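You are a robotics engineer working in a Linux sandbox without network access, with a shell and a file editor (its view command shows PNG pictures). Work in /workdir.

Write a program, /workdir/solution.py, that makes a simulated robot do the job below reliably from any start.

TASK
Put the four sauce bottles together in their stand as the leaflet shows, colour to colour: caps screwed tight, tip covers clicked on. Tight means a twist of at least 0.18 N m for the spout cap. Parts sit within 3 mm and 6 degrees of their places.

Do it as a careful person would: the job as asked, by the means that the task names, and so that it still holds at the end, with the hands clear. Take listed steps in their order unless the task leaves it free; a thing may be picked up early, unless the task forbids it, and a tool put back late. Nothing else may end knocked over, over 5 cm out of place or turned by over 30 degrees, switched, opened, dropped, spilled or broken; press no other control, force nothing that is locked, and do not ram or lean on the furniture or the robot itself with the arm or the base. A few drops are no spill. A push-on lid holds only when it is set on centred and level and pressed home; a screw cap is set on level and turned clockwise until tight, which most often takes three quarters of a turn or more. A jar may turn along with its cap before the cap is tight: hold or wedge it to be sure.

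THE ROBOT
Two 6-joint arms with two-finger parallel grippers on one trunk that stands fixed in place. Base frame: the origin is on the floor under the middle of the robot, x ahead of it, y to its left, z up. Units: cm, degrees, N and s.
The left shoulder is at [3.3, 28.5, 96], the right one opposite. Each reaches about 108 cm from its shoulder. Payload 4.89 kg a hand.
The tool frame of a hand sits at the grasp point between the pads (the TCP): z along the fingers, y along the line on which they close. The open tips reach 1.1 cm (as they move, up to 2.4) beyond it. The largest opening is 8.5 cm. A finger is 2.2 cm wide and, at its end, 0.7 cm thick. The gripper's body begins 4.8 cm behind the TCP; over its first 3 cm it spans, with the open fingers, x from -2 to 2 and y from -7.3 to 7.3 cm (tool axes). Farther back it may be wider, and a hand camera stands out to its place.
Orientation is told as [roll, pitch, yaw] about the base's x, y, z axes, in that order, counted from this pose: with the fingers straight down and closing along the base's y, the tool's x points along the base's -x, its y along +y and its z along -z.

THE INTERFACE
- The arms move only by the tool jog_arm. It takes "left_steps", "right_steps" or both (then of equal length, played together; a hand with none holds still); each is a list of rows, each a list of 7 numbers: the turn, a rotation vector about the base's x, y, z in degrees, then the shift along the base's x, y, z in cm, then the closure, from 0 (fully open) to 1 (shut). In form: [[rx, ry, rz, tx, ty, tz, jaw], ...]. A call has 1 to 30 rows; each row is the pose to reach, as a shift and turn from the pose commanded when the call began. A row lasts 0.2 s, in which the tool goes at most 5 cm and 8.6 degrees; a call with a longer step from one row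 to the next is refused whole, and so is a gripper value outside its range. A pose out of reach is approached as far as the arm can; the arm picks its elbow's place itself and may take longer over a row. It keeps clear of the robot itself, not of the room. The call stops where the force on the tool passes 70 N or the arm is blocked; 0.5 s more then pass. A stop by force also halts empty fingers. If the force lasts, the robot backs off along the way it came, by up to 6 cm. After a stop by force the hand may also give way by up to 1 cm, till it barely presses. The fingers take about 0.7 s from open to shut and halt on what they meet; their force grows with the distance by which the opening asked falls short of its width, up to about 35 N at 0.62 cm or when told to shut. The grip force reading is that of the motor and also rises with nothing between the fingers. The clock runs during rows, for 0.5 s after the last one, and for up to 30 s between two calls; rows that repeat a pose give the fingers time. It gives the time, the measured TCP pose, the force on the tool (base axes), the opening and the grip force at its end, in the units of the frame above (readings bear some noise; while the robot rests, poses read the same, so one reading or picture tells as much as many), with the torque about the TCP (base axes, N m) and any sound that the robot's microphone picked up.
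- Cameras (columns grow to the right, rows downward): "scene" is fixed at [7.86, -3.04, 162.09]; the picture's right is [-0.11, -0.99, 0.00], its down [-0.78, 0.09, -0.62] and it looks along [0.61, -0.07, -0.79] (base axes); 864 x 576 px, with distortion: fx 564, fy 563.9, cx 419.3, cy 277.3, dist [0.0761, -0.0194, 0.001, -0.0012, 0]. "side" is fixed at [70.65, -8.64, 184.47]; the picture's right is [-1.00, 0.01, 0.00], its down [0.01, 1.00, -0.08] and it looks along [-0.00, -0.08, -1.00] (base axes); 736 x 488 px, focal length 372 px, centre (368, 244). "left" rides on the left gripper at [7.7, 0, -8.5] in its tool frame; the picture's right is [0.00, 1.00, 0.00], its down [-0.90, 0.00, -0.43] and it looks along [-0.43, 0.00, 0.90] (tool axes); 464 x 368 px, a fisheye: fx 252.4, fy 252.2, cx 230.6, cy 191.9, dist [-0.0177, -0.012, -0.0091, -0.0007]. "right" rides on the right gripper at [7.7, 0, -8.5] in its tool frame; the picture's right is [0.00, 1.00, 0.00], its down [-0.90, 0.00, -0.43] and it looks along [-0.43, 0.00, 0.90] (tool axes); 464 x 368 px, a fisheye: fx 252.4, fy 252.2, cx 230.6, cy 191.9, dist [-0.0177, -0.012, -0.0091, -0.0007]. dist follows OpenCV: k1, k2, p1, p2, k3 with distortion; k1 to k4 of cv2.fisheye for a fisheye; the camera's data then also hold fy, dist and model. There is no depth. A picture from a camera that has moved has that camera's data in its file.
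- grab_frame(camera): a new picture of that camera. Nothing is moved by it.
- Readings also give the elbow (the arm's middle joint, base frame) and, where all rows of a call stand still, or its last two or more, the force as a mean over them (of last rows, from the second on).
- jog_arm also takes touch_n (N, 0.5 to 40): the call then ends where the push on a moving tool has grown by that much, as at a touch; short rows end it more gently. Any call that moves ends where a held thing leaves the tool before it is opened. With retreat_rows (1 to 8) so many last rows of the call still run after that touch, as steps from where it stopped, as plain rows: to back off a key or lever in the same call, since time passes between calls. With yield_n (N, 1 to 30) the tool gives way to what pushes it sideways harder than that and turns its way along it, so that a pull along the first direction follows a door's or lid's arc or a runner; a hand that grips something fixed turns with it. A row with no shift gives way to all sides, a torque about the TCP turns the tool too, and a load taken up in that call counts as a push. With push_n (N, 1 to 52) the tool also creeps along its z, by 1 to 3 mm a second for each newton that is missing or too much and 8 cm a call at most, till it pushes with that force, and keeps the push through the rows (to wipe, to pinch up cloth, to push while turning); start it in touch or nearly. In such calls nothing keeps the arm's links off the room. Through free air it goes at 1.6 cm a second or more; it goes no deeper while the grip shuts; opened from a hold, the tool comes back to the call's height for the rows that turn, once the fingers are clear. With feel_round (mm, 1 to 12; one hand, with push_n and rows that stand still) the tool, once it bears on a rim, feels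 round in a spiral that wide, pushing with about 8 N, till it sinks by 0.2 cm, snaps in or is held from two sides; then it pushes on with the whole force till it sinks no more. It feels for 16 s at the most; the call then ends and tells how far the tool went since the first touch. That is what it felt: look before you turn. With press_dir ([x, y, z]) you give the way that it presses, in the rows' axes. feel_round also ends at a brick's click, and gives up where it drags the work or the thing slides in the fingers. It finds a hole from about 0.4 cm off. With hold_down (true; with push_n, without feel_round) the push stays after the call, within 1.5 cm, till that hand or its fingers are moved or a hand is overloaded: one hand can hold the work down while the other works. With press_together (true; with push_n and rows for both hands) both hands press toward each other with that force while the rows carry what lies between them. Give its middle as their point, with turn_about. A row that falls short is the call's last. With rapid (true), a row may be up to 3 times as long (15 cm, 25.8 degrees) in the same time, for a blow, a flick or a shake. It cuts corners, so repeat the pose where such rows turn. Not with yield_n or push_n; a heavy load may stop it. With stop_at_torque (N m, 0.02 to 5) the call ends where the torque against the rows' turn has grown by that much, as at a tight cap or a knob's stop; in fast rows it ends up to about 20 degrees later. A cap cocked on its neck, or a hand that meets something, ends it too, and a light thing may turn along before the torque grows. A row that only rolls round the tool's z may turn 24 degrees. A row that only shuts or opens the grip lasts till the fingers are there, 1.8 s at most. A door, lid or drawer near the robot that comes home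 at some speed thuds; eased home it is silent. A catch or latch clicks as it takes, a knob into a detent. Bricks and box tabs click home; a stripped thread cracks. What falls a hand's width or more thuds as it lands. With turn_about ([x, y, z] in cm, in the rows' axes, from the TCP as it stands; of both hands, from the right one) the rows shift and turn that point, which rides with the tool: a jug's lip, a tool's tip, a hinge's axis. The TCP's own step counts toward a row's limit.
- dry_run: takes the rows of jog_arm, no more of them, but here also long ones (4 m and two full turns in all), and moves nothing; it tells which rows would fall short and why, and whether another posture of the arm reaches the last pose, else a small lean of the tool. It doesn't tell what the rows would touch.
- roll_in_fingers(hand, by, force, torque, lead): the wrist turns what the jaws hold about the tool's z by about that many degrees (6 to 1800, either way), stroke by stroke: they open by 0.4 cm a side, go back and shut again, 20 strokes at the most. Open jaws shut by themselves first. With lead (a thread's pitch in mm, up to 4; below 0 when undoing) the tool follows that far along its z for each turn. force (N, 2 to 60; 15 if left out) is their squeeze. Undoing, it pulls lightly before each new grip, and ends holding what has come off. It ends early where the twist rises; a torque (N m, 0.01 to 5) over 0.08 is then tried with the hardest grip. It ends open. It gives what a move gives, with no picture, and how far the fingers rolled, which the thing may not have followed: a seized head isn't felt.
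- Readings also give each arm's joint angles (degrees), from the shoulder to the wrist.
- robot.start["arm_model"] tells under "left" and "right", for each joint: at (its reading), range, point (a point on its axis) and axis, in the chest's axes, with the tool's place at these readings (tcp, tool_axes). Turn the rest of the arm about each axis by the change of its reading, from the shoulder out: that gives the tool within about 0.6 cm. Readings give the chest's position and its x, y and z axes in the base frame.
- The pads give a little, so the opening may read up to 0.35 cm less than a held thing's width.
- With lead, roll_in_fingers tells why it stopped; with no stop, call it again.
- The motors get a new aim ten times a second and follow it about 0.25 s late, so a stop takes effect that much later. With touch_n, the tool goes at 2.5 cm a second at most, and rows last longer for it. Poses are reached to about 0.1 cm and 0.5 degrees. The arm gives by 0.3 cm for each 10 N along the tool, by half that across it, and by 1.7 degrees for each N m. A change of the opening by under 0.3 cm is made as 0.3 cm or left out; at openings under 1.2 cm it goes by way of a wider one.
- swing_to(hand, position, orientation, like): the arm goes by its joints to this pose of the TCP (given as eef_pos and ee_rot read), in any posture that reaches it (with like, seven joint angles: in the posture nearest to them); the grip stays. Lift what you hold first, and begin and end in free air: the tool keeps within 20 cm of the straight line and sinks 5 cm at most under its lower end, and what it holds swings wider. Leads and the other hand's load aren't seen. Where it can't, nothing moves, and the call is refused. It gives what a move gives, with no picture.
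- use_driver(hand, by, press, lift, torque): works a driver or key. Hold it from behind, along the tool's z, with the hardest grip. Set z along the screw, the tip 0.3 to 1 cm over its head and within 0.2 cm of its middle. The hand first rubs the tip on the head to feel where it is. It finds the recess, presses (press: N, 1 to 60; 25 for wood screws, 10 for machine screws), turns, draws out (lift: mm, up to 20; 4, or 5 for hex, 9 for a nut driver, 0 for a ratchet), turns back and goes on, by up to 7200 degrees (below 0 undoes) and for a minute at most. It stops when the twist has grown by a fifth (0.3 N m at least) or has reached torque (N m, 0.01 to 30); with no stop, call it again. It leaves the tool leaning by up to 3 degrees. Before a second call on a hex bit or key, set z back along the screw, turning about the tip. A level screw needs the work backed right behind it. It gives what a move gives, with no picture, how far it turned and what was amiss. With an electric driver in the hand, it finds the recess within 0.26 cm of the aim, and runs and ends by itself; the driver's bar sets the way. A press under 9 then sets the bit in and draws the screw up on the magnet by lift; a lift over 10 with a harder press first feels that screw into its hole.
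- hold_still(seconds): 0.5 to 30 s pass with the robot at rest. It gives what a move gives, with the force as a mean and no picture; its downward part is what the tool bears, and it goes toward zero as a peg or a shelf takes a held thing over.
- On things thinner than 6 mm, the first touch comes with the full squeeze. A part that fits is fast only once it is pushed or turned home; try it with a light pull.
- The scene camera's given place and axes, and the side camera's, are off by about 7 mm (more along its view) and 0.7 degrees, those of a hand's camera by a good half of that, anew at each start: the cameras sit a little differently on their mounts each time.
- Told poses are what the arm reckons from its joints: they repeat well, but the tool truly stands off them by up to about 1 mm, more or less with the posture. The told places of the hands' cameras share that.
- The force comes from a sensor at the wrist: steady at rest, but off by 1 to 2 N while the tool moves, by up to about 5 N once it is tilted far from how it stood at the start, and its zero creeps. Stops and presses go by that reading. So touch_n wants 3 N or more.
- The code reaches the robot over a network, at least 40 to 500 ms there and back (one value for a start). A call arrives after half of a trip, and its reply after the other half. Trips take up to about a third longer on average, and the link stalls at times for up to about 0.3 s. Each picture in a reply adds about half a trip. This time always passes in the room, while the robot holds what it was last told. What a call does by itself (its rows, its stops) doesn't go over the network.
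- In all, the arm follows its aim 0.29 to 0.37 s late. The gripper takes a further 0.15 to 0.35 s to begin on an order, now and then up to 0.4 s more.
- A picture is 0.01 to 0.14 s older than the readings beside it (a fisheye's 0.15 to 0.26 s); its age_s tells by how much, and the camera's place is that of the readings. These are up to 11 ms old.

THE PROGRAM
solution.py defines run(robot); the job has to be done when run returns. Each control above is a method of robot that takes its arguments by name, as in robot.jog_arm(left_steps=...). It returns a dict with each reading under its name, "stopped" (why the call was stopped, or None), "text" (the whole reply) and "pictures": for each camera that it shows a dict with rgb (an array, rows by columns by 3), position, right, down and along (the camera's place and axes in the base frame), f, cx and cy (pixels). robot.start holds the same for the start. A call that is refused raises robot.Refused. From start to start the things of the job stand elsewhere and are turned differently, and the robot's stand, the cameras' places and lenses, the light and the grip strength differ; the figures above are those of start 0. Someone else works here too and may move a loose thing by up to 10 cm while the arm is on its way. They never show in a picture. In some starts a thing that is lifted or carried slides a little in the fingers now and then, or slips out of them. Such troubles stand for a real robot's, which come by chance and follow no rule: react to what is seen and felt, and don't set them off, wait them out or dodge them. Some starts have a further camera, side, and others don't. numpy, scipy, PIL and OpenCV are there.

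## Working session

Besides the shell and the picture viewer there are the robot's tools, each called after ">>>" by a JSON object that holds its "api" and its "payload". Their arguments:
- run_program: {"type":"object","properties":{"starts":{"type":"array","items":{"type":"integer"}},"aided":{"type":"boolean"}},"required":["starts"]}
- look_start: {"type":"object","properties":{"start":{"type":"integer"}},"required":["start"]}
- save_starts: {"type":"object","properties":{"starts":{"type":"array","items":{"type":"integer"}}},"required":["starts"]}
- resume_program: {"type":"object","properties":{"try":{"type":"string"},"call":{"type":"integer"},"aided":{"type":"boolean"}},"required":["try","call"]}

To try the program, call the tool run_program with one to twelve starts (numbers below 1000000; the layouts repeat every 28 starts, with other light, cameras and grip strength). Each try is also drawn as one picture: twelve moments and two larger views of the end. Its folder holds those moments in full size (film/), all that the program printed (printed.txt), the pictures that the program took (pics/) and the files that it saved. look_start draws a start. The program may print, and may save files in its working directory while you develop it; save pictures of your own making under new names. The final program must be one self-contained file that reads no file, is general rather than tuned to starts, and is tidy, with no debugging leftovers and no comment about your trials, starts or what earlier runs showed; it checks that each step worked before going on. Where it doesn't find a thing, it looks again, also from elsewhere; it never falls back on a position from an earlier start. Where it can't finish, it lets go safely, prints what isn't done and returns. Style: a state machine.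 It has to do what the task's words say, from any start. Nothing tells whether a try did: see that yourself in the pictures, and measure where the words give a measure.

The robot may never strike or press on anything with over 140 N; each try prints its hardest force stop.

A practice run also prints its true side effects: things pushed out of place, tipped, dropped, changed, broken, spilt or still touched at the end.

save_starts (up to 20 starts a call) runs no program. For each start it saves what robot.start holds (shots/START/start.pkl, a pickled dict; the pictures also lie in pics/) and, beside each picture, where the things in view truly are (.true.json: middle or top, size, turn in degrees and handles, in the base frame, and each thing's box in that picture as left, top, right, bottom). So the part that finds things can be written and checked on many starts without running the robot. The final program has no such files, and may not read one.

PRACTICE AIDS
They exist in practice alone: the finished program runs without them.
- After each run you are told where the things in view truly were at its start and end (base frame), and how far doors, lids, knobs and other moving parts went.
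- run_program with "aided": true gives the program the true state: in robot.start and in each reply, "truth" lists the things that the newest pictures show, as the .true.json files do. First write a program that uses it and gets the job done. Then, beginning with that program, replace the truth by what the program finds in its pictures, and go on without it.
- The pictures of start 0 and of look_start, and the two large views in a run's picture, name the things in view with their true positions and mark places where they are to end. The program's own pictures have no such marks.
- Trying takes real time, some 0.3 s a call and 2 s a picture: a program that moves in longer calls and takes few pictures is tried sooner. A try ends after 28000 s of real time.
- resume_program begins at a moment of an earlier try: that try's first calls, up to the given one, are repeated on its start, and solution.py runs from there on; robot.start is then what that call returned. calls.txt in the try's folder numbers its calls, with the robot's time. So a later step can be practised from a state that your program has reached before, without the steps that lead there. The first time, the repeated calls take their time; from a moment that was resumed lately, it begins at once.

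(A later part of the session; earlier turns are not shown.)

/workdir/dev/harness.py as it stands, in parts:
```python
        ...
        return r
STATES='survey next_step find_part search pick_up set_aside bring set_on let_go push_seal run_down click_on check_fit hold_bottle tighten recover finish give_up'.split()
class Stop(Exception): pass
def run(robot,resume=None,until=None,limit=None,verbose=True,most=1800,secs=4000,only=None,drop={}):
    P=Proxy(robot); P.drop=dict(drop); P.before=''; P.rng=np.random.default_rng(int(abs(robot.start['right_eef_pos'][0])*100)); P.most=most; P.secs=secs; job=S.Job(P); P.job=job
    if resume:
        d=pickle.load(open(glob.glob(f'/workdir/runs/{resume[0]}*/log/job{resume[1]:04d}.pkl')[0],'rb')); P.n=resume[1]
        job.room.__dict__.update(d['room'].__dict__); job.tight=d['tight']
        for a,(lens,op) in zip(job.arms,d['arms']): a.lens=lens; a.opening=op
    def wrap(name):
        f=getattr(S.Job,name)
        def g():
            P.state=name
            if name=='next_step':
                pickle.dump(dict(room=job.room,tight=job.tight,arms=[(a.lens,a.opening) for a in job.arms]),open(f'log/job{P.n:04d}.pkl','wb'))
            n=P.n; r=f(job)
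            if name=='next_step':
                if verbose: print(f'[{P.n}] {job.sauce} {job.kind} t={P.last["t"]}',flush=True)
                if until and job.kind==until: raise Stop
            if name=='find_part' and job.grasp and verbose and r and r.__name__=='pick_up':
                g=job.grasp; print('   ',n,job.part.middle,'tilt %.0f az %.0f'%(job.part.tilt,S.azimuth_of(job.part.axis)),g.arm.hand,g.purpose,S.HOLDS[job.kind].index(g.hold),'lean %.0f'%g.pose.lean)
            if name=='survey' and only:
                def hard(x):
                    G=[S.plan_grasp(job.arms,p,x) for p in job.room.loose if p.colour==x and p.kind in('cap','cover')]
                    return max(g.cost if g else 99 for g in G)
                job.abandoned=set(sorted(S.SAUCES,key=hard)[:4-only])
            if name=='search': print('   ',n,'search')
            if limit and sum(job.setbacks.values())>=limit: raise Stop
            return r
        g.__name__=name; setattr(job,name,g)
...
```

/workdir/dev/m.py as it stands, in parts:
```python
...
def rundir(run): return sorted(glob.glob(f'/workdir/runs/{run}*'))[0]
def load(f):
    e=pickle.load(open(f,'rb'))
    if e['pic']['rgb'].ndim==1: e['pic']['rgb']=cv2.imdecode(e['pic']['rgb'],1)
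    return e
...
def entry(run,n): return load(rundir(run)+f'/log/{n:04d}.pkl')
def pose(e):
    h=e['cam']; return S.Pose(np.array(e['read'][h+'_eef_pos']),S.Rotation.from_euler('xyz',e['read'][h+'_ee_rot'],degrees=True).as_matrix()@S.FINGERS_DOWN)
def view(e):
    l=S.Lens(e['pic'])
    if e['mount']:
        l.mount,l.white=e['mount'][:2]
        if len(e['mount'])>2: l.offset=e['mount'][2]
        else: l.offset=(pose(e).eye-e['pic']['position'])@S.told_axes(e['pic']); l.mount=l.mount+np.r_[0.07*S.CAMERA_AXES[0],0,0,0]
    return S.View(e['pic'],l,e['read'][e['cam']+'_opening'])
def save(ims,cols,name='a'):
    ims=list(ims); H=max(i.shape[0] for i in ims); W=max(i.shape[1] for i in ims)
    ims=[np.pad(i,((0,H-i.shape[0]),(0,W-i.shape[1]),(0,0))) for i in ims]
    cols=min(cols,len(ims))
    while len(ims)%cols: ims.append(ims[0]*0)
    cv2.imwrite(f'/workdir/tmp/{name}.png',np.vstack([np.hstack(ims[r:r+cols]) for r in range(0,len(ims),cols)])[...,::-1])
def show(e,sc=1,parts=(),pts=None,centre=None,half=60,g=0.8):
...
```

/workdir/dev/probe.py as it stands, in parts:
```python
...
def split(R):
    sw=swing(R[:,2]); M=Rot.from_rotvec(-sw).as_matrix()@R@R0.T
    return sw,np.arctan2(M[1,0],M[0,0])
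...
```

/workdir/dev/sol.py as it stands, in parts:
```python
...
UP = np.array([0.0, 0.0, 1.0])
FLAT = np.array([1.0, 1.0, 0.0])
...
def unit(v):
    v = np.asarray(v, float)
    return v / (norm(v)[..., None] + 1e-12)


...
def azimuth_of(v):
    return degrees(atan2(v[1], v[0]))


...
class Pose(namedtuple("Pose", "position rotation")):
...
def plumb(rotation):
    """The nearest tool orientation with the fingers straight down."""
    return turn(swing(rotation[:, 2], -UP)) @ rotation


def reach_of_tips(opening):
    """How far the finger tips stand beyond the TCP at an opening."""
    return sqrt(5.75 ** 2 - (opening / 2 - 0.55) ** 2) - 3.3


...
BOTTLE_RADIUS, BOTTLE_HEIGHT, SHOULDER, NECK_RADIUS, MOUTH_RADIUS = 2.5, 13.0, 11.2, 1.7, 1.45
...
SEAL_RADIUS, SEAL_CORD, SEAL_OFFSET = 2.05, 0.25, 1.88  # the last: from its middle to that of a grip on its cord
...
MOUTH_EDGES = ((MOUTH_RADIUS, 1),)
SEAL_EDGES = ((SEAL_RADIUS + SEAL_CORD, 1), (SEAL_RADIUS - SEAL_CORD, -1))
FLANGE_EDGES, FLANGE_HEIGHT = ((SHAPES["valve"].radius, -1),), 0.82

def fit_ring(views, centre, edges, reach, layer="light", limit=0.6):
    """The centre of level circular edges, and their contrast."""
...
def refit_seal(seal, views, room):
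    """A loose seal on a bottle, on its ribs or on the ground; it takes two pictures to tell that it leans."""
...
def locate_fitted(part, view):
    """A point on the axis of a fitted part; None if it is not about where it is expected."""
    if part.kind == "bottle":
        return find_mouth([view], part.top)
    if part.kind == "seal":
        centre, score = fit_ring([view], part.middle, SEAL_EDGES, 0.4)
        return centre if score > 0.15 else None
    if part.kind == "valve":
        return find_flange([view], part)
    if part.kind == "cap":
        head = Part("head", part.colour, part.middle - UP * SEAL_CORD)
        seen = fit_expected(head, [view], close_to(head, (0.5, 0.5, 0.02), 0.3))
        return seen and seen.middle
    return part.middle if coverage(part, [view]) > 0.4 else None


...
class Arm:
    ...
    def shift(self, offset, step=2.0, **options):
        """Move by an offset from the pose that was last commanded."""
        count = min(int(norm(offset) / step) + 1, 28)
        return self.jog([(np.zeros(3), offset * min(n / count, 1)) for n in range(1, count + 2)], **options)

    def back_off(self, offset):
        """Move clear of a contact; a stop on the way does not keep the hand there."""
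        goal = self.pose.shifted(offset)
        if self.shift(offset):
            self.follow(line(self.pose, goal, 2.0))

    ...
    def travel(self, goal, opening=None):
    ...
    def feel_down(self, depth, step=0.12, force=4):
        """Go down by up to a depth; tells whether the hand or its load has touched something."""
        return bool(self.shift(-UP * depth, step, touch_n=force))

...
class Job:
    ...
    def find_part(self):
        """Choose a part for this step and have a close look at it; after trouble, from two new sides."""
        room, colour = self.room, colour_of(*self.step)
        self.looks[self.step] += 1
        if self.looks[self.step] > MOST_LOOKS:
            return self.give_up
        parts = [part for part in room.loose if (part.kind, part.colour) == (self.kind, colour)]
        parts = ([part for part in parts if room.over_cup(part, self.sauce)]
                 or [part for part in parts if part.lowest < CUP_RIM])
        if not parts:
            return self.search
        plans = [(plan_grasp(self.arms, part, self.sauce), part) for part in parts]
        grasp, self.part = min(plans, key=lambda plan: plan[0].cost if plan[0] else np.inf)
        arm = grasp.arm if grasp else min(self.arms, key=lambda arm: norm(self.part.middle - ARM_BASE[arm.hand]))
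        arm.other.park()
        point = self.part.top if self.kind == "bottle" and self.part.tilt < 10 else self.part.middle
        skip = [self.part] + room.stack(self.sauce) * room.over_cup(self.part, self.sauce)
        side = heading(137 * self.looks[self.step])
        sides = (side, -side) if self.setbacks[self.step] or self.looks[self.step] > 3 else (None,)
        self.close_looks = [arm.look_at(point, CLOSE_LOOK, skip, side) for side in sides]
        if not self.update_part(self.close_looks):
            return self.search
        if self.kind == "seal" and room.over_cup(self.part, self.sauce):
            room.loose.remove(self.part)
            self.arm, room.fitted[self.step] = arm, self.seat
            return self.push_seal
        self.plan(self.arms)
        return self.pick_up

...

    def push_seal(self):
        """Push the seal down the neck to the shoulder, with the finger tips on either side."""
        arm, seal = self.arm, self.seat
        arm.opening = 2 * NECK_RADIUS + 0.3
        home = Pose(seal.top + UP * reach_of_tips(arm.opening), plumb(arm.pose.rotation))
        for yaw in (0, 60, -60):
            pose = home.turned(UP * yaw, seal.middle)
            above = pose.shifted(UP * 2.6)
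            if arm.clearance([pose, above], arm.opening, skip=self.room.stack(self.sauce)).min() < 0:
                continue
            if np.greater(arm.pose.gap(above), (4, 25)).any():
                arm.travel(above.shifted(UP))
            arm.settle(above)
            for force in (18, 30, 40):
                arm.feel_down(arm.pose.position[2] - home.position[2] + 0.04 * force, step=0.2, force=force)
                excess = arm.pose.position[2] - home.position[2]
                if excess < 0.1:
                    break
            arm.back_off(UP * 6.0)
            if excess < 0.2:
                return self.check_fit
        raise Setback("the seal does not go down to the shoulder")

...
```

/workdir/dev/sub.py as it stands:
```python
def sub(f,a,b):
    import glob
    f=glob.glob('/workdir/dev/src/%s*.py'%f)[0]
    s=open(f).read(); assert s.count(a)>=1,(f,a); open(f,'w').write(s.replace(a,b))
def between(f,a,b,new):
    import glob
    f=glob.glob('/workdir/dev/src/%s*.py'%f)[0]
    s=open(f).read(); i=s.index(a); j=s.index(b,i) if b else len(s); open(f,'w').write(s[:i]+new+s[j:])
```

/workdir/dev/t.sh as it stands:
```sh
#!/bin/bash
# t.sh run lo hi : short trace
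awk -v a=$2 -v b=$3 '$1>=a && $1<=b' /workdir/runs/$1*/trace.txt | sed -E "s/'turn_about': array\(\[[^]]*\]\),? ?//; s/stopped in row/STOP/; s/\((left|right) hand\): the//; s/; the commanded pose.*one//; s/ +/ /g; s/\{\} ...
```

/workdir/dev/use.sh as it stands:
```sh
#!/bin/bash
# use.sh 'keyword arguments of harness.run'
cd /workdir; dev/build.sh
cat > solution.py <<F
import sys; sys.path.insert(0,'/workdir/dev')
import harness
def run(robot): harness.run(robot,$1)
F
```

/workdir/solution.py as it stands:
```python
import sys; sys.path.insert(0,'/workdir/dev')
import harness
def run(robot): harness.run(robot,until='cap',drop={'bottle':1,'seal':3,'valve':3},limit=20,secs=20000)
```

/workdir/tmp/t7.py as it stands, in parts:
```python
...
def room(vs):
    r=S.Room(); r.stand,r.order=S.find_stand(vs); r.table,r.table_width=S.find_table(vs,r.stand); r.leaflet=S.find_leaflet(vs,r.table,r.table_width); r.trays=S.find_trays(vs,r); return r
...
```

```bash
cd /workdir/dev && ./t.sh 044_start71 150 177 230; ./t.sh 044_start71 322 334 200; head -30 ../runs/044_start69/printed.txt; ls ../runs/044_start71/log | tr '\n' ' ' | cut -c1-900
```

```text
150 find_part picture right
151 find_part r 20 [ -0.28 -0.08 -124.68 -0.01 -1.36 0.59 0.3 ] -> [54.35, 16.76, 82.29] [-0.2, 0.0, -34.5] F [-0.6, 0.1, -0.5] T [-0.02, -0.11, -0.02] w 6.04 t 338.0
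152 find_part r 12 [ 0.1 -0.18 -55.5 -0.04 -0.58 -0.64 0.3 ] -> [54.27, 16.22, 81.7] [0.0, 0.2, -89.9] F [0.0, 0.3, -0.2] T [-0.04, -0.01, 0.0] w 6.04 t 341.1
153 find_part picture right
154 pick_up r 14 [ 1.8 13.34 51.55 -0.04 -0.31 -1.1 0.79] -> [54.22, 15.9, 80.6] [-11.0, 7.3, -39.0] F [-0.1, -0.3, 0.1] T [0.03, -0.05, -0.02] w 1.8 t 345.2
155 pick_up picture right
156 pick_up r 4 [ -5.52 -4.83 -10.17 -0.58 0.57 0.03 0.79] -> [53.69, 16.48, 80.6] [-11.5, -0.4, -49.2] F [-0.1, 0.6, 0.5] T [-0.05, -0.05, 0.02] w 1.8 t 347.4
157 pick_up r 4 [ 0.23 0.34 -0.02 -0.4 -0.3 -4.45 0.79] {'touch_n': 6.0} -> [53.29, 16.13, 76.15] [-11.5, 0.3, -49.2] F [-0.3, 0.3, 0.2] T [-0.03, -0.08, 0.0] w 1.8 t 350.1
158 pick_up r 13 [ 0. 0. 0. -0. -0. -0.7 0.79] {'touch_n': 4} -> [53.28, 16.13, 75.64] [-11.5, 0.3, -49.2] F [0.0, 0.4, 0.5] T [-0.07, 0.0, 0.04] w 1.8 STOP 13 as much as was asked; the commanded pose now lies on the row's line, a
159 pick_up r 3 [0. 0. 0. 0. 0. 0. 1.] -> [53.33, 16.21, 75.76] [-11.3, 0.3, -49.2] F [1.8, 2.2, 2.3] T [0.04, 0.01, 0.0] w 0.72 t 355.2
160 pick_up r 4 [0. 0. 0. 0.34 0.28 4.48 1. ] -> [53.6, 16.4, 80.06] [-11.5, 0.3, -49.2] F [0.0, -0.1, -0.3] T [0.01, -0.05, -0.03] w 0.72 t 356.7
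161 bring r 20 [12.87 -4.18 95.68 15.05 0.34 12.36 1. ] -> [68.7, 16.73, 92.49] [-0.1, -3.3, 46.4] F [-0.6, 1.0, -0.5] T [-0.15, -0.12, -0.01] w 0.72 t 361.4
162 bring r 1 [-0.04 0.17 0.19 -0.05 0.01 -0.07 1. ] -> [68.59, 16.73, 92.41] [0.3, -3.0, 46.9] F [-0.6, 0.4, 0.0] T [-0.06, -0.11, -0.01] w 0.72 t 362.3
163 bring picture right
164 set_on r 3 [-0.09 -0.32 -0. -2.11 -2.27 0. 1. ] -> [66.53, 14.46, 92.35] [-0.1, -3.3, 46.9] F [0.0, 0.1, -0.4] T [-0.01, 0.0, 0.01] w 0.72 t 363.9
165 set_on r 3 [-0.04 0.17 0.02 -0.05 0. -3.28 1. ] -> [66.46, 14.47, 89.11] [-0.1, -3.1, 46.9] F [-1.0, 0.2, -0.1] T [-0.05, -0.15, 0.04] w 0.72 t 365.2
166 set_on r 25 [ 0. 0. 0. -0. -0. -2.8 1. ] {'touch_n': 4} -> [66.5, 14.52, 88.5] [0.0, -3.1, 46.9] F [0.2, 0.5, 1.3] T [-0.11, -0.03, 0.0] w 0.72 STOP 10 as much as was asked; the commanded pose now lies on the row's line, as fa
167 let_go r 3 [0. 0. 0. 0. 0. 0. 0.79] -> [66.51, 14.47, 88.57] [0.0, -3.1, 46.9] F [0.3, -0.2, 3.4] T [-0.1, -0.01, 0.02] w 1.8 t 369.4
168 let_go r 3 [0. 0. 0. 0. 0. 2. 0.79] -> [66.42, 14.49, 90.45] [-0.1, -3.1, 46.9] F [0.4, 0.3, -0.5] T [-0.06, 0.03, 0.01] w 1.8 t 370.8
169 push_seal r 3 [-2.2 2.19 -0. -1.24 1.5 -0.85 0.57] -> [65.19, 15.95, 89.58] [-0.1, 0.2, 46.9] F [0.1, -0.1, 0.0] T [0.02, -0.02, 0.03] w 3.68 t 372.1
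170 push_seal r 18 [ 0. 0. 0. -0. -0. -3.3 0.57] {'touch_n': 18} -> [65.32, 16.03, 86.85] [-0.5, -0.1, 46.8] F [-0.2, -1.0, 10.4] T [-0.11, -0.16, -0.01] w 3.8 t 376.4
171 push_seal r 5 [0. 0. 0. 0. 0. 6. 0.57] -> [65.25, 16.03, 92.37] [-0.1, 0.1, 46.9] F [0.0, 0.5, -0.1] T [-0.04, -0.03, -0.02] w 3.72 t 378.1
172 check_fit r 3 [0. 0. 0. 0. 0. 0. 0.3] -> [65.25, 16.03, 92.36] [-0.1, 0.1, 46.9] F [0.5, 0.3, 0.2] T [-0.01, 0.04, -0.01] w 6.0 t 379.8
173 check_fit picture right
174 check_fit r 5 [ 0.14 -0.02 -16.9 0.79 0.46 0.34 0.3 ] -> [66.01, 16.47, 92.68] [-0.1, 0.1, 30.2] F [0.1, 0.6, -0.3] T [-0.1, -0.01, 0.0] w 6.0 t 381.7
175 check_fit picture right
176 check_fit r 15 [ 0.14 0.08 89.8 -1.33 0.39 0.02 0.3 ] -> [64.67, 16.86, 92.64] [0.3, 0.0, 119.6] F [-0.5, 0.4, -0.5] T [-0.06, -0.08, 0.02] w 6.0 t 385.6
177 check_fit picture right
322 bring r 5 [-0.26 0.18 20.48 -2.15 4.63 0.94 1. ] -> [66.89, 17.79, 93.67] [-0.4, 0.2, 46.3] F [-0.4, 0.4, -0.7] T [-0.01, -0.1, -0.01] w 1.16 t 699.6
323 bring picture right
324 set_on r 3 [-0.79 1.3 0. -1.74 -1.72 0. 1. ] -> [65.13, 16.1, 93.59] [0.0, 1.7, 46.6] F [-0.5, 0.1, -0.5] T [0.01, -0.12, -0.01] w 1.16 t 701.2
325 set_on r 2 [ 0.02 -0.02 -0.29 0.02 -0.03 0.08 1. ] -> [65.25, 16.0, 93.72] [0.0, 1.7, 46.1] F [-0.2, 0.1, 0.1] T [0.03, -0.05, -0.02] w 1.16 t 702.3
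326 set_on r 3 [ 0.02 -0.02 0.21 -0.1 0.07 -3.71 1. ] -> [65.12, 16.15, 89.97] [0.0, 1.8, 46.6] F [-0.4, 0.9, 0.3] T [-0.11, -0.08, 0.01] w 1.16 t 703.6
327 set_on r 2 [ 0.09 -0.09 -0.29 0.03 -0.08 0.04 1. ] -> [65.09, 16.0, 90.06] [0.3, 1.4, 46.1] F [-0.3, 1.2, -0.5] T [-0.14, -0.08, 0.0] w 1.16 t 704.6
328 set_on r 14 [ 0. 0. 0. -0. -0. -1.45 1. ] {'touch_n': 4} -> [65.14, 16.1, 89.29] [0.3, 1.4, 46.1] F [0.0, 0.0, 0.2] T [0.0, -0.05, -0.01] w 1.16 STOP 10 as much as was asked; the commanded pose no
329 set_on r 2 [0. 0. 0. 0. 0. 0.5 1. ] -> [65.12, 15.97, 89.8] [0.3, 1.4, 46.1] F [0.0, 0.2, -0.2] T [-0.01, -0.02, -0.02] w 1.16 t 708.4
330 set_on r 2 [-0.41 -0.03 0.21 0.22 0.1 0.21 1. ] -> [65.34, 16.08, 90.0] [0.0, 1.8, 46.1] F [-0.3, 0.2, -0.3] T [0.0, -0.07, -0.01] w 1.16 t 709.5
331 set_on r 14 [ 0. 0. 0. -0. -0. -1.45 1. ] {'touch_n': 4} -> [65.37, 16.15, 88.94] [0.0, 1.8, 46.1] F [-0.6, 0.1, 1.0] T [0.0, -0.11, 0.01] w 1.16 STOP 13 as much as was asked; the commanded pose n
332 let_go r 3 [0. 0. 0. 0. 0. 0. 0.65] -> [65.37, 16.16, 88.86] [0.0, 1.8, 46.1] F [-0.4, 0.9, 0.0] T [-0.09, -0.07, 0.01] w 2.96 t 714.4
333 let_go r 4 [0. 0. 0. 0.05 0.05 4.5 0.65] -> [65.36, 16.17, 93.43] [0.0, 1.8, 46.1] F [-0.5, 0.4, -0.3] T [-0.01, -0.09, -0.02] w 2.96 t 715.9
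334 check_fit r 3 [0. 0. 0. 0. 0. 0. 0.3] -> [65.37, 16.17, 93.42] [0.0, 1.8, 46.6] F [-0.7, 0.0, -0.6] T [0.03, -0.1, -0.02] w 5.96 t 717.9
[20] brown bottle t=43.5
    20 [50.42 21.23 79.1 ] tilt 0 az 0 right fit 0 lean 0
    injected drop 28 bottle
    28 bring ['heard: thud'] None
Setback in bring: the brown bottle has slipped.
    31 search
    38 [45.71 22.23 79.1 ] tilt 0 az 0 right fit 0 lean 0
[61] yellow bottle t=167.8
    61 [74.15  8.48 78.5 ] tilt 0 az 0 right fit 0 lean 0
[79] red bottle t=203.8
    79 [ 58.29 -10.43  78.5 ] tilt 0 az 0 right fit 0 lean 0
[94] green bottle t=235.6
    94 [52.05 31.34 79.1 ] tilt 0 az 0 right fit 0 lean 0
[112] brown seal t=275.2
    112 [41.59 19.48 73.65] tilt 0 az 0 right fit 0 lean 0
    injected drop 120 seal
Setback in bring: the black seal has slipped.
    123 search
    130 [47.23  5.33 73.65] tilt 0 az 0 right fit 0 lean 0
[156] yellow seal t=394.5
    156 [40.16 11.69 73.65] tilt 0 az 0 right fit 0 lean 0
    injected drop 166 seal
    166 bring ['heard: thud'] None
Setback in bring: the black seal has slipped.
    169 search
    173 [48.   13.09 73.65] tilt 0 az 0 right fit 0 lean 0
    184 bring ['heard: thud'] stopped in row 20 (right hand): the held thing left the tool
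Setback in bring: the black seal has slipped.
[187] red seal t=470.6
    187 [52.82 14.61 73.65] tilt 0 az 0 right fit 0 lean 0
0006.pkl 0008.pkl 0010.pkl 0015.pkl 0017.pkl 0019.pkl 0021.pkl 0024.pkl 0026.pkl 0039.pkl 0041.pkl 0043.pkl 0046.pkl 0048.pkl 0055.pkl 0062.pkl 0064.pkl 0066.pkl 0074.pkl 0081.pkl 0086.pkl 0088.pkl 0093.pkl 0099.pkl 0105.pkl 0107.pkl 0114.pkl 0121.pkl 0127.pkl 0129.pkl 0142.pkl 0144.pkl 0150.pkl 0153.pkl 0155.pkl 0163.pkl 0173.pkl 0175.pkl 0177.pkl 0179.pkl 0181.pkl 0194.pkl 0196.pkl 0201.pkl 0204.pkl 0206.pkl 0211.pkl 0222.pkl 0224.pkl 0226.pkl 0239.pkl 0241.pkl 0247.pkl 0250.pkl 0252.pkl 0258.pkl 0268.pkl 0270.pkl 0273.pkl 0281.pkl 0292.pkl 0294.pkl 0296.pkl 0306.pkl 0308.pkl 0310.pkl 0313.pkl 0315.pkl 0323.pkl 0335.pkl 0337.pkl 0339.pkl 0348.pkl 0350.pkl 0352.pkl 0355.pkl 0357.pkl 0364.pkl 0372.pkl 0374.pkl 0376.pkl 0385.pkl 0387.pkl 0389.pkl 0392.pkl 0395.pkl 0410.pkl 0413.pkl 0415.pkl 0420.pkl 0428.pkl 0430.pkl 0432.pkl 0445.pkl 0447.pkl 0452.pkl 0459.pkl job0021.pkl job0062.pkl job
```

```bash
cd /workdir/dev && cat > /tmp/c20.py <<'EOF'
from m import *
R='044_start71'; ims=[]
for n in (155,163,173,175,177,323):
    e=entry(R,n); tr=[t for t in e['truth'] if 'seal' in t['name']] if isinstance(e['truth'],list) else e['truth']
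    print(n,[(t['middle'],t['size']) for t in tr])
    c=[54.3,17,73.3] if n==155 else [66.5,17,88] if n==163 else [65.3,16,85]
    ims.append(show(e,2.2,[],centre=c,half=95))
save(ims,3)
EOF
./py /tmp/c20.py
```

```text
Traceback (most recent call last):
  File "/tmp/c20.py", line 5, in <module>
    print(n,[(t['middle'],t['size']) for t in tr])
              ~^^^^^^^^^^
KeyError: 'middle'
```

View /workdir/tmp/a.png

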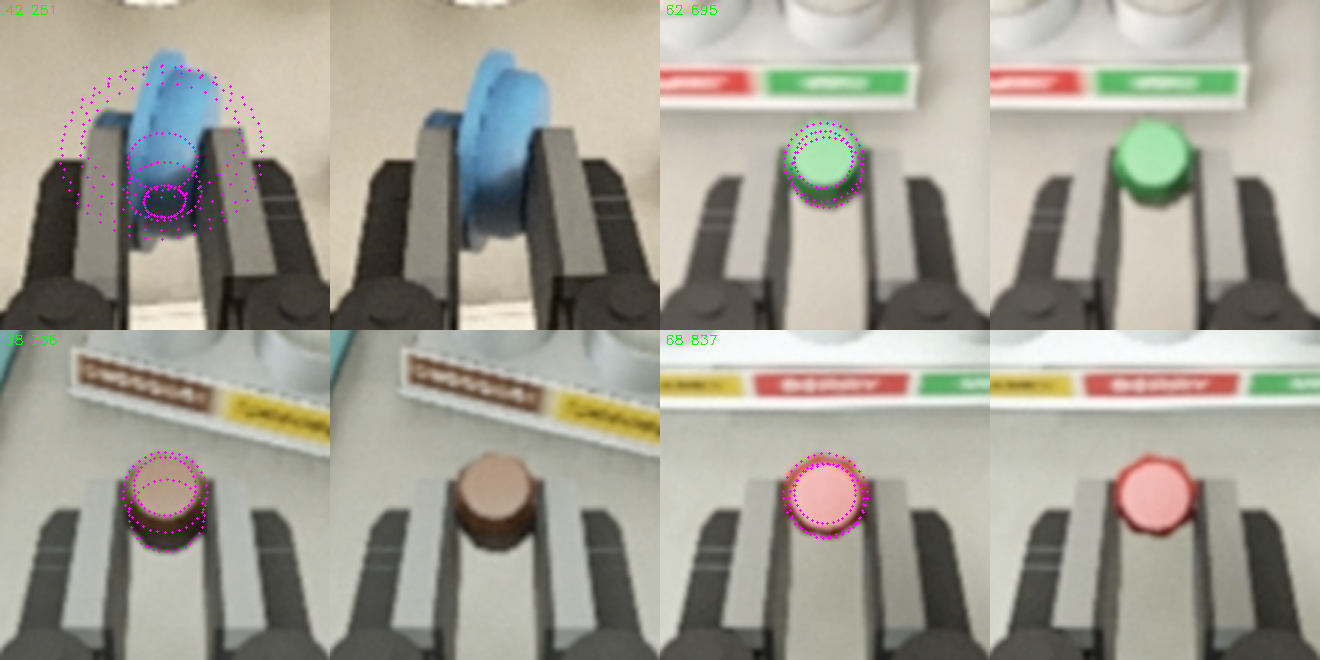

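```bash
cd /workdir/dev && cat > /tmp/c20.py <<'EOF'
from m import *
R='044_start71'; ims=[]
for n in (155,163,173,175,177,323):
    e=entry(R,n); tr=[t for t in e['truth'] if 'seal' in t['name']]
    print(n,[{k:v for k,v in t.items() if k not in('name','box')} for t in tr][-1:])
    c=[54.3,17,73.3] if n==155 else [66.5,17,88] if n==163 else [65.3,16,85]
    ims.append(show(e,2.2,[],centre=c,half=95))
save(ims,3)
EOF
./py /tmp/c20.py
```

```text
155 [{'centre': [54.3, 17.0, 73.3], 'size': [4.6, 4.6, 0.5], 'yaw': -16.0, 'tilt': 11, 'foot_top_z': [72.4, 74.1]}]
163 [{'centre': [67.4, 18.1, 90.3], 'size': [4.6, 4.6, 0.5], 'yaw': 79.0, 'tilt': 4, 'foot_top_z': [89.9, 90.7]}]
173 [{'centre': [65.4, 15.8, 85.6], 'size': [4.6, 4.6, 0.5], 'yaw': 74.0, 'tilt': 33, 'foot_top_z': [83.7, 87.6]}]
175 [{'centre': [65.4, 15.8, 85.6], 'size': [4.6, 4.6, 0.5], 'yaw': 74.0, 'tilt': 33, 'foot_top_z': [83.7, 87.6]}]
177 [{'centre': [65.4, 15.8, 85.6], 'size': [4.6, 4.6, 0.5], 'yaw': 74.0, 'tilt': 33, 'foot_top_z': [83.7, 87.6]}]
323 [{'centre': [65.4, 15.8, 85.6], 'size': [4.6, 4.6, 0.5], 'yaw': 74.0, 'tilt': 33, 'foot_top_z': [83.7, 87.5]}]
```

View /workdir/tmp/a.png

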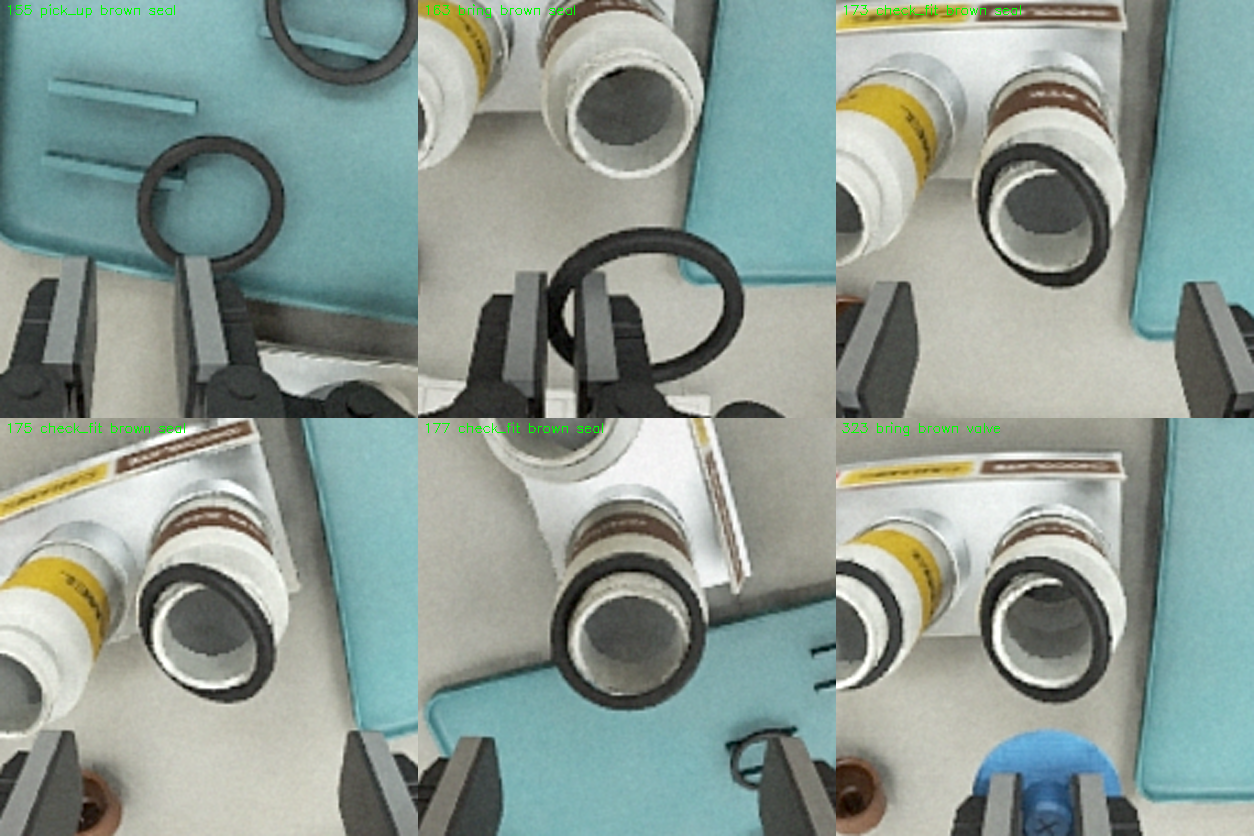

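```bash
cd /workdir/dev && cat > /tmp/c21.py <<'EOF'
from m import *
import time
for R in ('044_start71','044_start69'):
  prev=[]
  for f in sorted(glob.glob(rundir(R)+'/log/[0-9]*.pkl')):
    e=load(f)
    if e['state']!='check_fit' or e['kind']!='seal': prev=[]; continue
    v=view(e); room=e['room']; p=room.fitted['seal',e['sauce']]; prev.append(v)
    c,s=S.fit_ring([v],p.middle,S.SEAL_EDGES,0.4); t=time.time(); a=S.refit_seal(p,[v],room); t=time.time()-t; b=S.refit_seal(p,prev,room)
    print(R,e['n'],c-p.middle,'%.2f'%s,'| one',a and (a.middle-p.middle,round(a.tilt)),'| all',b and (b.middle-p.middle,round(b.tilt),round(S.azimuth_of(b.axis))),'%.1fs'%t)
EOF
./py /tmp/c21.py; ls ../runs | tail -30 | tr '\n' ' '
```

```text
044_start71 173 [0.47 0.14 0.  ] 0.15 | one (array([ 0.38, -0.05,  0.94]), 27) | all (array([ 0.38, -0.05,  0.94]), 27, -53) 0.2s
044_start71 175 [ 0.04 -0.06  0.  ] 0.10 | one (array([ 0.33, -0.1 ,  1.  ]), 29) | all (array([ 0.35, -0.09,  0.98]), 29, -53) 0.1s
044_start71 177 [-0.06  0.04  0.  ] 0.28 | one (array([ 0.13, -0.09,  1.11]), 33) | all (array([ 0.25, -0.13,  1.11]), 33, -51) 0.1s
044_start71 222 [ 0.12 -0.02  0.  ] 0.35 | one (array([-0.02, -0.13,  0.22]), 6) | all (array([-0.02, -0.13,  0.22]), 6, -141) 0.1s
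044_start71 268 [-0.01  0.08  0.  ] 0.35 | one (array([-0.08, -0.05,  0.18]), 5) | all (array([-0.08, -0.05,  0.18]), 5, -85) 0.1s
044_start71 292 [0.07 0.03 0.  ] 0.33 | one (array([-0.14, -0.01,  0.26]), 7) | all (array([-0.14, -0.01,  0.26]), 7, -111) 0.2s
044_start69 156 [0.1  0.06 0.  ] 0.36 | one (array([-0.02, -0.05,  0.17]), 5) | all (array([-0.02, -0.05,  0.17]), 5, -96) 0.1s
044_start69 237 [0.05 0.09 0.  ] 0.37 | one (array([-0.1 ,  0.02,  0.21]), 6) | all (array([-0.1 ,  0.02,  0.21]), 6, 137) 0.1s
044_start69 346 [0.03 0.03 0.  ] 0.36 | one (array([-0.09, -0.05,  0.25]), 7) | all (array([-0.09, -0.05,  0.25]), 7, 142) 0.1s
044_start69 372 [0.13 0.   0.  ] 0.35 | one (array([-0.05, -0.08,  0.32]), 9) | all (array([-0.05, -0.08,  0.32]), 9, 122) 0.2s
036_start31 036_start41 036_start51 037_start29 037_start31 037_start38 037_start42 038_start31 039_start31 040_start31 041_start56 041_start58 041_start60 041_start61 041_start62 041_start63 041_start64 041_start65 042_start56 042_start58 042_start60 042_start61 042_start62 042_start63 042_start64 042_start65 043_start67 043_start68 044_start69 044_start71 
```

```bash
cd /workdir/dev && cat > /tmp/c21.py <<'EOF'
from m import *
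out=[]
for d in sorted(glob.glob('/workdir/runs/0[34]*')):
  R=os.path.basename(d)
  if not os.path.exists(d+'/trace.txt'): continue
  L=open(d+'/trace.txt').read().split('\n'); ns=[int(l.split()[0]) for i,l in enumerate(L) if 'check_fit picture' in l and 'push_seal' in L[i-2]]
  for n in ns:
    try: e=entry(R,n)
    except Exception as x: continue
    v=view(e); room=e['room']; p=room.fitted['seal',e['sauce']]
    a=S.refit_seal(p,[v],room); out.append((R[-2:],n,round(a.tilt),round((a.middle-p.middle)[2],2)) if a else (R,n,None))
print(out)
EOF
./py /tmp/c21.py | sed 's/np.float64//g'; cat > /tmp/e3.py <<'EOF'
from sub import *
sub('5_','''        centre, score = fit_ring([view], part.middle, SEAL_EDGES, 0.4)
        return centre if score > 0.15 else None
''','''        seen = refit_seal(part, [view], None)
        return seen.middle if seen and seen.middle[2] - part.middle[2] < 0.55 else None
''')
sub('5_','SEAL_EDGES = ((SEAL_RADIUS + SEAL_CORD, 1), (SEAL_RADIUS - SEAL_CORD, -1))\n','')
sub('8_','''            self.arm, room.fitted[self.step] = arm, self.seat
            return self.push_seal
''','''            self.arm, room.fitted[self.step] = arm, self.seat
            return self.level_seal if self.part.tilt > 20 else self.push_seal
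''')
sub('8_','''    def push_seal(self):
''','''    def level_seal(self):
        """Press on the high side of a seal that hangs askew on the mouth, and draw it out over the rim."""
        arm, outward = self.arm, -unit(self.part.axis * FLAT)
        rim = self.room.fitted["bottle", self.sauce].top + NECK_RADIUS * outward
        arm.travel(Pose(rim + UP * (reach_of_tips(0.0) + 3.0), plumb(arm.pose.rotation)), 0.0)
        if arm.feel_down(2.8, step=0.2):
            arm.shift(0.6 * outward, step=0.1, push_n=4)
        arm.back_off(UP * 2.0)
        return self.push_seal

    def push_seal(self):
''')
s=open('harness.py').read()
s=s.replace("let_go push_seal","let_go level_seal push_seal").replace("only=None,drop={}):","only=None,drop={},hook=None):").replace("    def wrap(name):","    if hook: exec(hook,dict(job=job,room=job.room,S=S,np=np))\n    def wrap(name):")
open('harness.py','w').write(s)
EOF
./py /tmp/e3.py; sed -n '175,180p' ../runs/044_start71/calls.txt | cut -c1-150; ./use.sh "resume=('044_start71',177),most=40,hook='room.loose.append(room.fitted.pop((\"seal\",\"brown\"))); job.setbacks[\"seal\",\"brown\"]=1'"
```

```text
[('29', 67, 5, (0.17)), ('31', 61, 5, (0.18)), ('41', 59, 8, (0.28)), ('29', 66, 3, (0.11)), ('31', 59, 7, (0.24)), ('41', 60, 5, (0.17)), ('51', 60, 5, (0.19)), ('29', 117, 5, (0.18)), ('29', 141, 4, (0.13)), ('29', 162, 8, (0.27)), ('29', 183, 4, (0.15)), ('31', 118, 6, (0.2)), ('31', 140, 7, (0.23)), ('31', 163, 5, (0.16)), ('31', 188, 8, (0.27)), ('38', 109, 9, (0.34)), ('38', 131, 3, (0.09)), ('38', 153, 32, (1.1)), ('38', 174, 8, (0.27)), ('42', 120, 6, (0.23)), ('42', 139, 6, (0.2)), ('42', 162, 5, (0.18)), ('42', 181, 10, (0.35)), ('56', 109, 9, (0.31)), ('56', 131, 8, (0.29)), ('56', 151, 10, (0.34)), ('60', 110, 5, (0.19)), ('60',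 130, 6, (0.21)), ('60', 150, 5, (0.16)), ('60', 171, 7, (0.25)), ('61', 113, 6, (0.22)), ('61', 133, 5, (0.16)), ('61', 152, 6, (0.22)), ('61', 173, 8, (0.28)), ('62', 117, 8, (0.27)), ('62', 137, 7, (0.25)), ('62', 161, 4, (0.14)), ('62', 182, 5, (0.17)), ('63', 108, 6, (0.21)), ('63', 130, 6, (0.22)), ('63', 151, 5, (0.17)), ('63', 170, 7, (0.26)), ('64', 115, 4, (0.16)), ('64', 135, 9, (0.32)), ('64', 156, 33, (1.11)), ('64', 187, 9, (0.31)), ('65', 137, 5, (0.18)), ('65', 156, 8, (0.27)), ('65', 177, 11, (0.38)), ('65', 200, 7, (0.23)), ('69', 156, 5, (0.17)), ('69', 237, 6, (0.21)), ('69', 346, 7, (0.25)), ('69', 372, 9, (0.32)), ('71', 173, 27, (0.94)), ('71', 222, 6, (0.22)), ('71', 268, 5, (0.18)), ('71', 292, 7, (0.26))]
175 381.8 s grab_frame
176 385.6 s jog_arm
177 385.7 s grab_frame
178 389.4 s jog_arm
179 389.5 s grab_frame
180 393.9 s jog_arm
```

>>> {"api": "resume_program", "payload": {"try": "044_start71", "call": 177, "aided": true}}

```text
start 71: the program ran to its end; ended at 492 s after 50 calls; force stops 0; side effects: sauce berry is still touched; sauce seal2 is still touched; picture: runs/045_start71/film.png
truly, at the start (base frame, cm): bottle stand middle [72.4, 8.1, 74.4], turned -43.0 degrees; chocolate bottle middle [54.0, 31.9, 79.1], turned -45.0 degrees; neck seal middle [45.1, 30.1, 73.6], turned -45.0 degrees; drip valve middle [81.0, -24.1, 73.0], turned 42.0 degrees; caramel bottle middle [55.7, 42.6, 79.1], turned -166.0 degrees; neck seal middle [51.5, 23.8, 73.6], turned -45.0 degrees; drip valve middle [94.2, -11.5, 73.6], turned -43.0 degrees; berry bottle middle [59.2, 1.2, 78.5], turned -73.0 degrees; neck seal middle [43.7, 22.3, 73.6], turned -45.0 degrees; drip valve middle [69.6, -14.4, 73.0], turned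 -56.0 degrees; mint bottle middle [64.2, 32.8, 79.1], turned -142.0 degrees; neck seal middle [50.8, 16.0, 73.6], turned -45.0 degrees; drip valve middle [65.5, -8.3, 73.0], turned -86.0 degrees; spout cap middle [84.9, 18.4, 73.7], turned 124.0 degrees; tip cover middle [83.3, -29.3, 72.7], turned -13.0 degrees; spout cap middle [94.7, -34.4, 74.2], turned 174.0 degrees
truly, at the end (base frame, cm): bottle stand middle [72.4, 8.1, 74.4], turned -43.0 degrees; chocolate bottle middle [65.3, 16.0, 79.5], turned 85.0 degrees; neck seal middle [70.4, 11.2, 84.4], turned -134.0 degrees; drip valve middle [81.0, -24.1, 73.0], turned 42.0 degrees; caramel bottle middle [70.4, 11.1, 79.5], turned -151.0 degrees; neck seal middle [51.2, 23.5, 73.6], turned -46.0 degrees; drip valve middle [94.2, -11.5, 73.6], turned -43.0 degrees; berry bottle middle [75.6, 6.2, 79.5], turned -56.0 degrees; neck seal middle [75.5, 6.2, 86.2], turned -134.0 degrees; drip valve middle [69.6, -14.4, 73.0], turned -56.0 degrees; mint bottle middle [80.8, 1.3, 79.5], turned -94.0 degrees; neck seal middle [65.3, 16.0, 84.4], turned 80.0 degrees; drip valve middle [65.5, -8.3, 73.0], turned -86.0 degrees; spout cap middle [84.9, 18.4, 73.7], turned 124.0 degrees; tip cover middle [83.3, -29.3, 72.7], turned -13.0 degrees; spout cap middle [94.7, -34.4, 74.2], turned 174.0 degrees
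[177] brown seal t=385.7
[192] yellow seal t=425.0
    192 [44.89 29.94 73.65] tilt 0 az 0 right fit 0 lean 0
[214] red seal t=465.7
    214 [43.42 22.15 73.65] tilt 0 az 0 right fit 0 lean 0
stopped by harness
calls 227 t 492.4 cpu 13 setbacks 1
```

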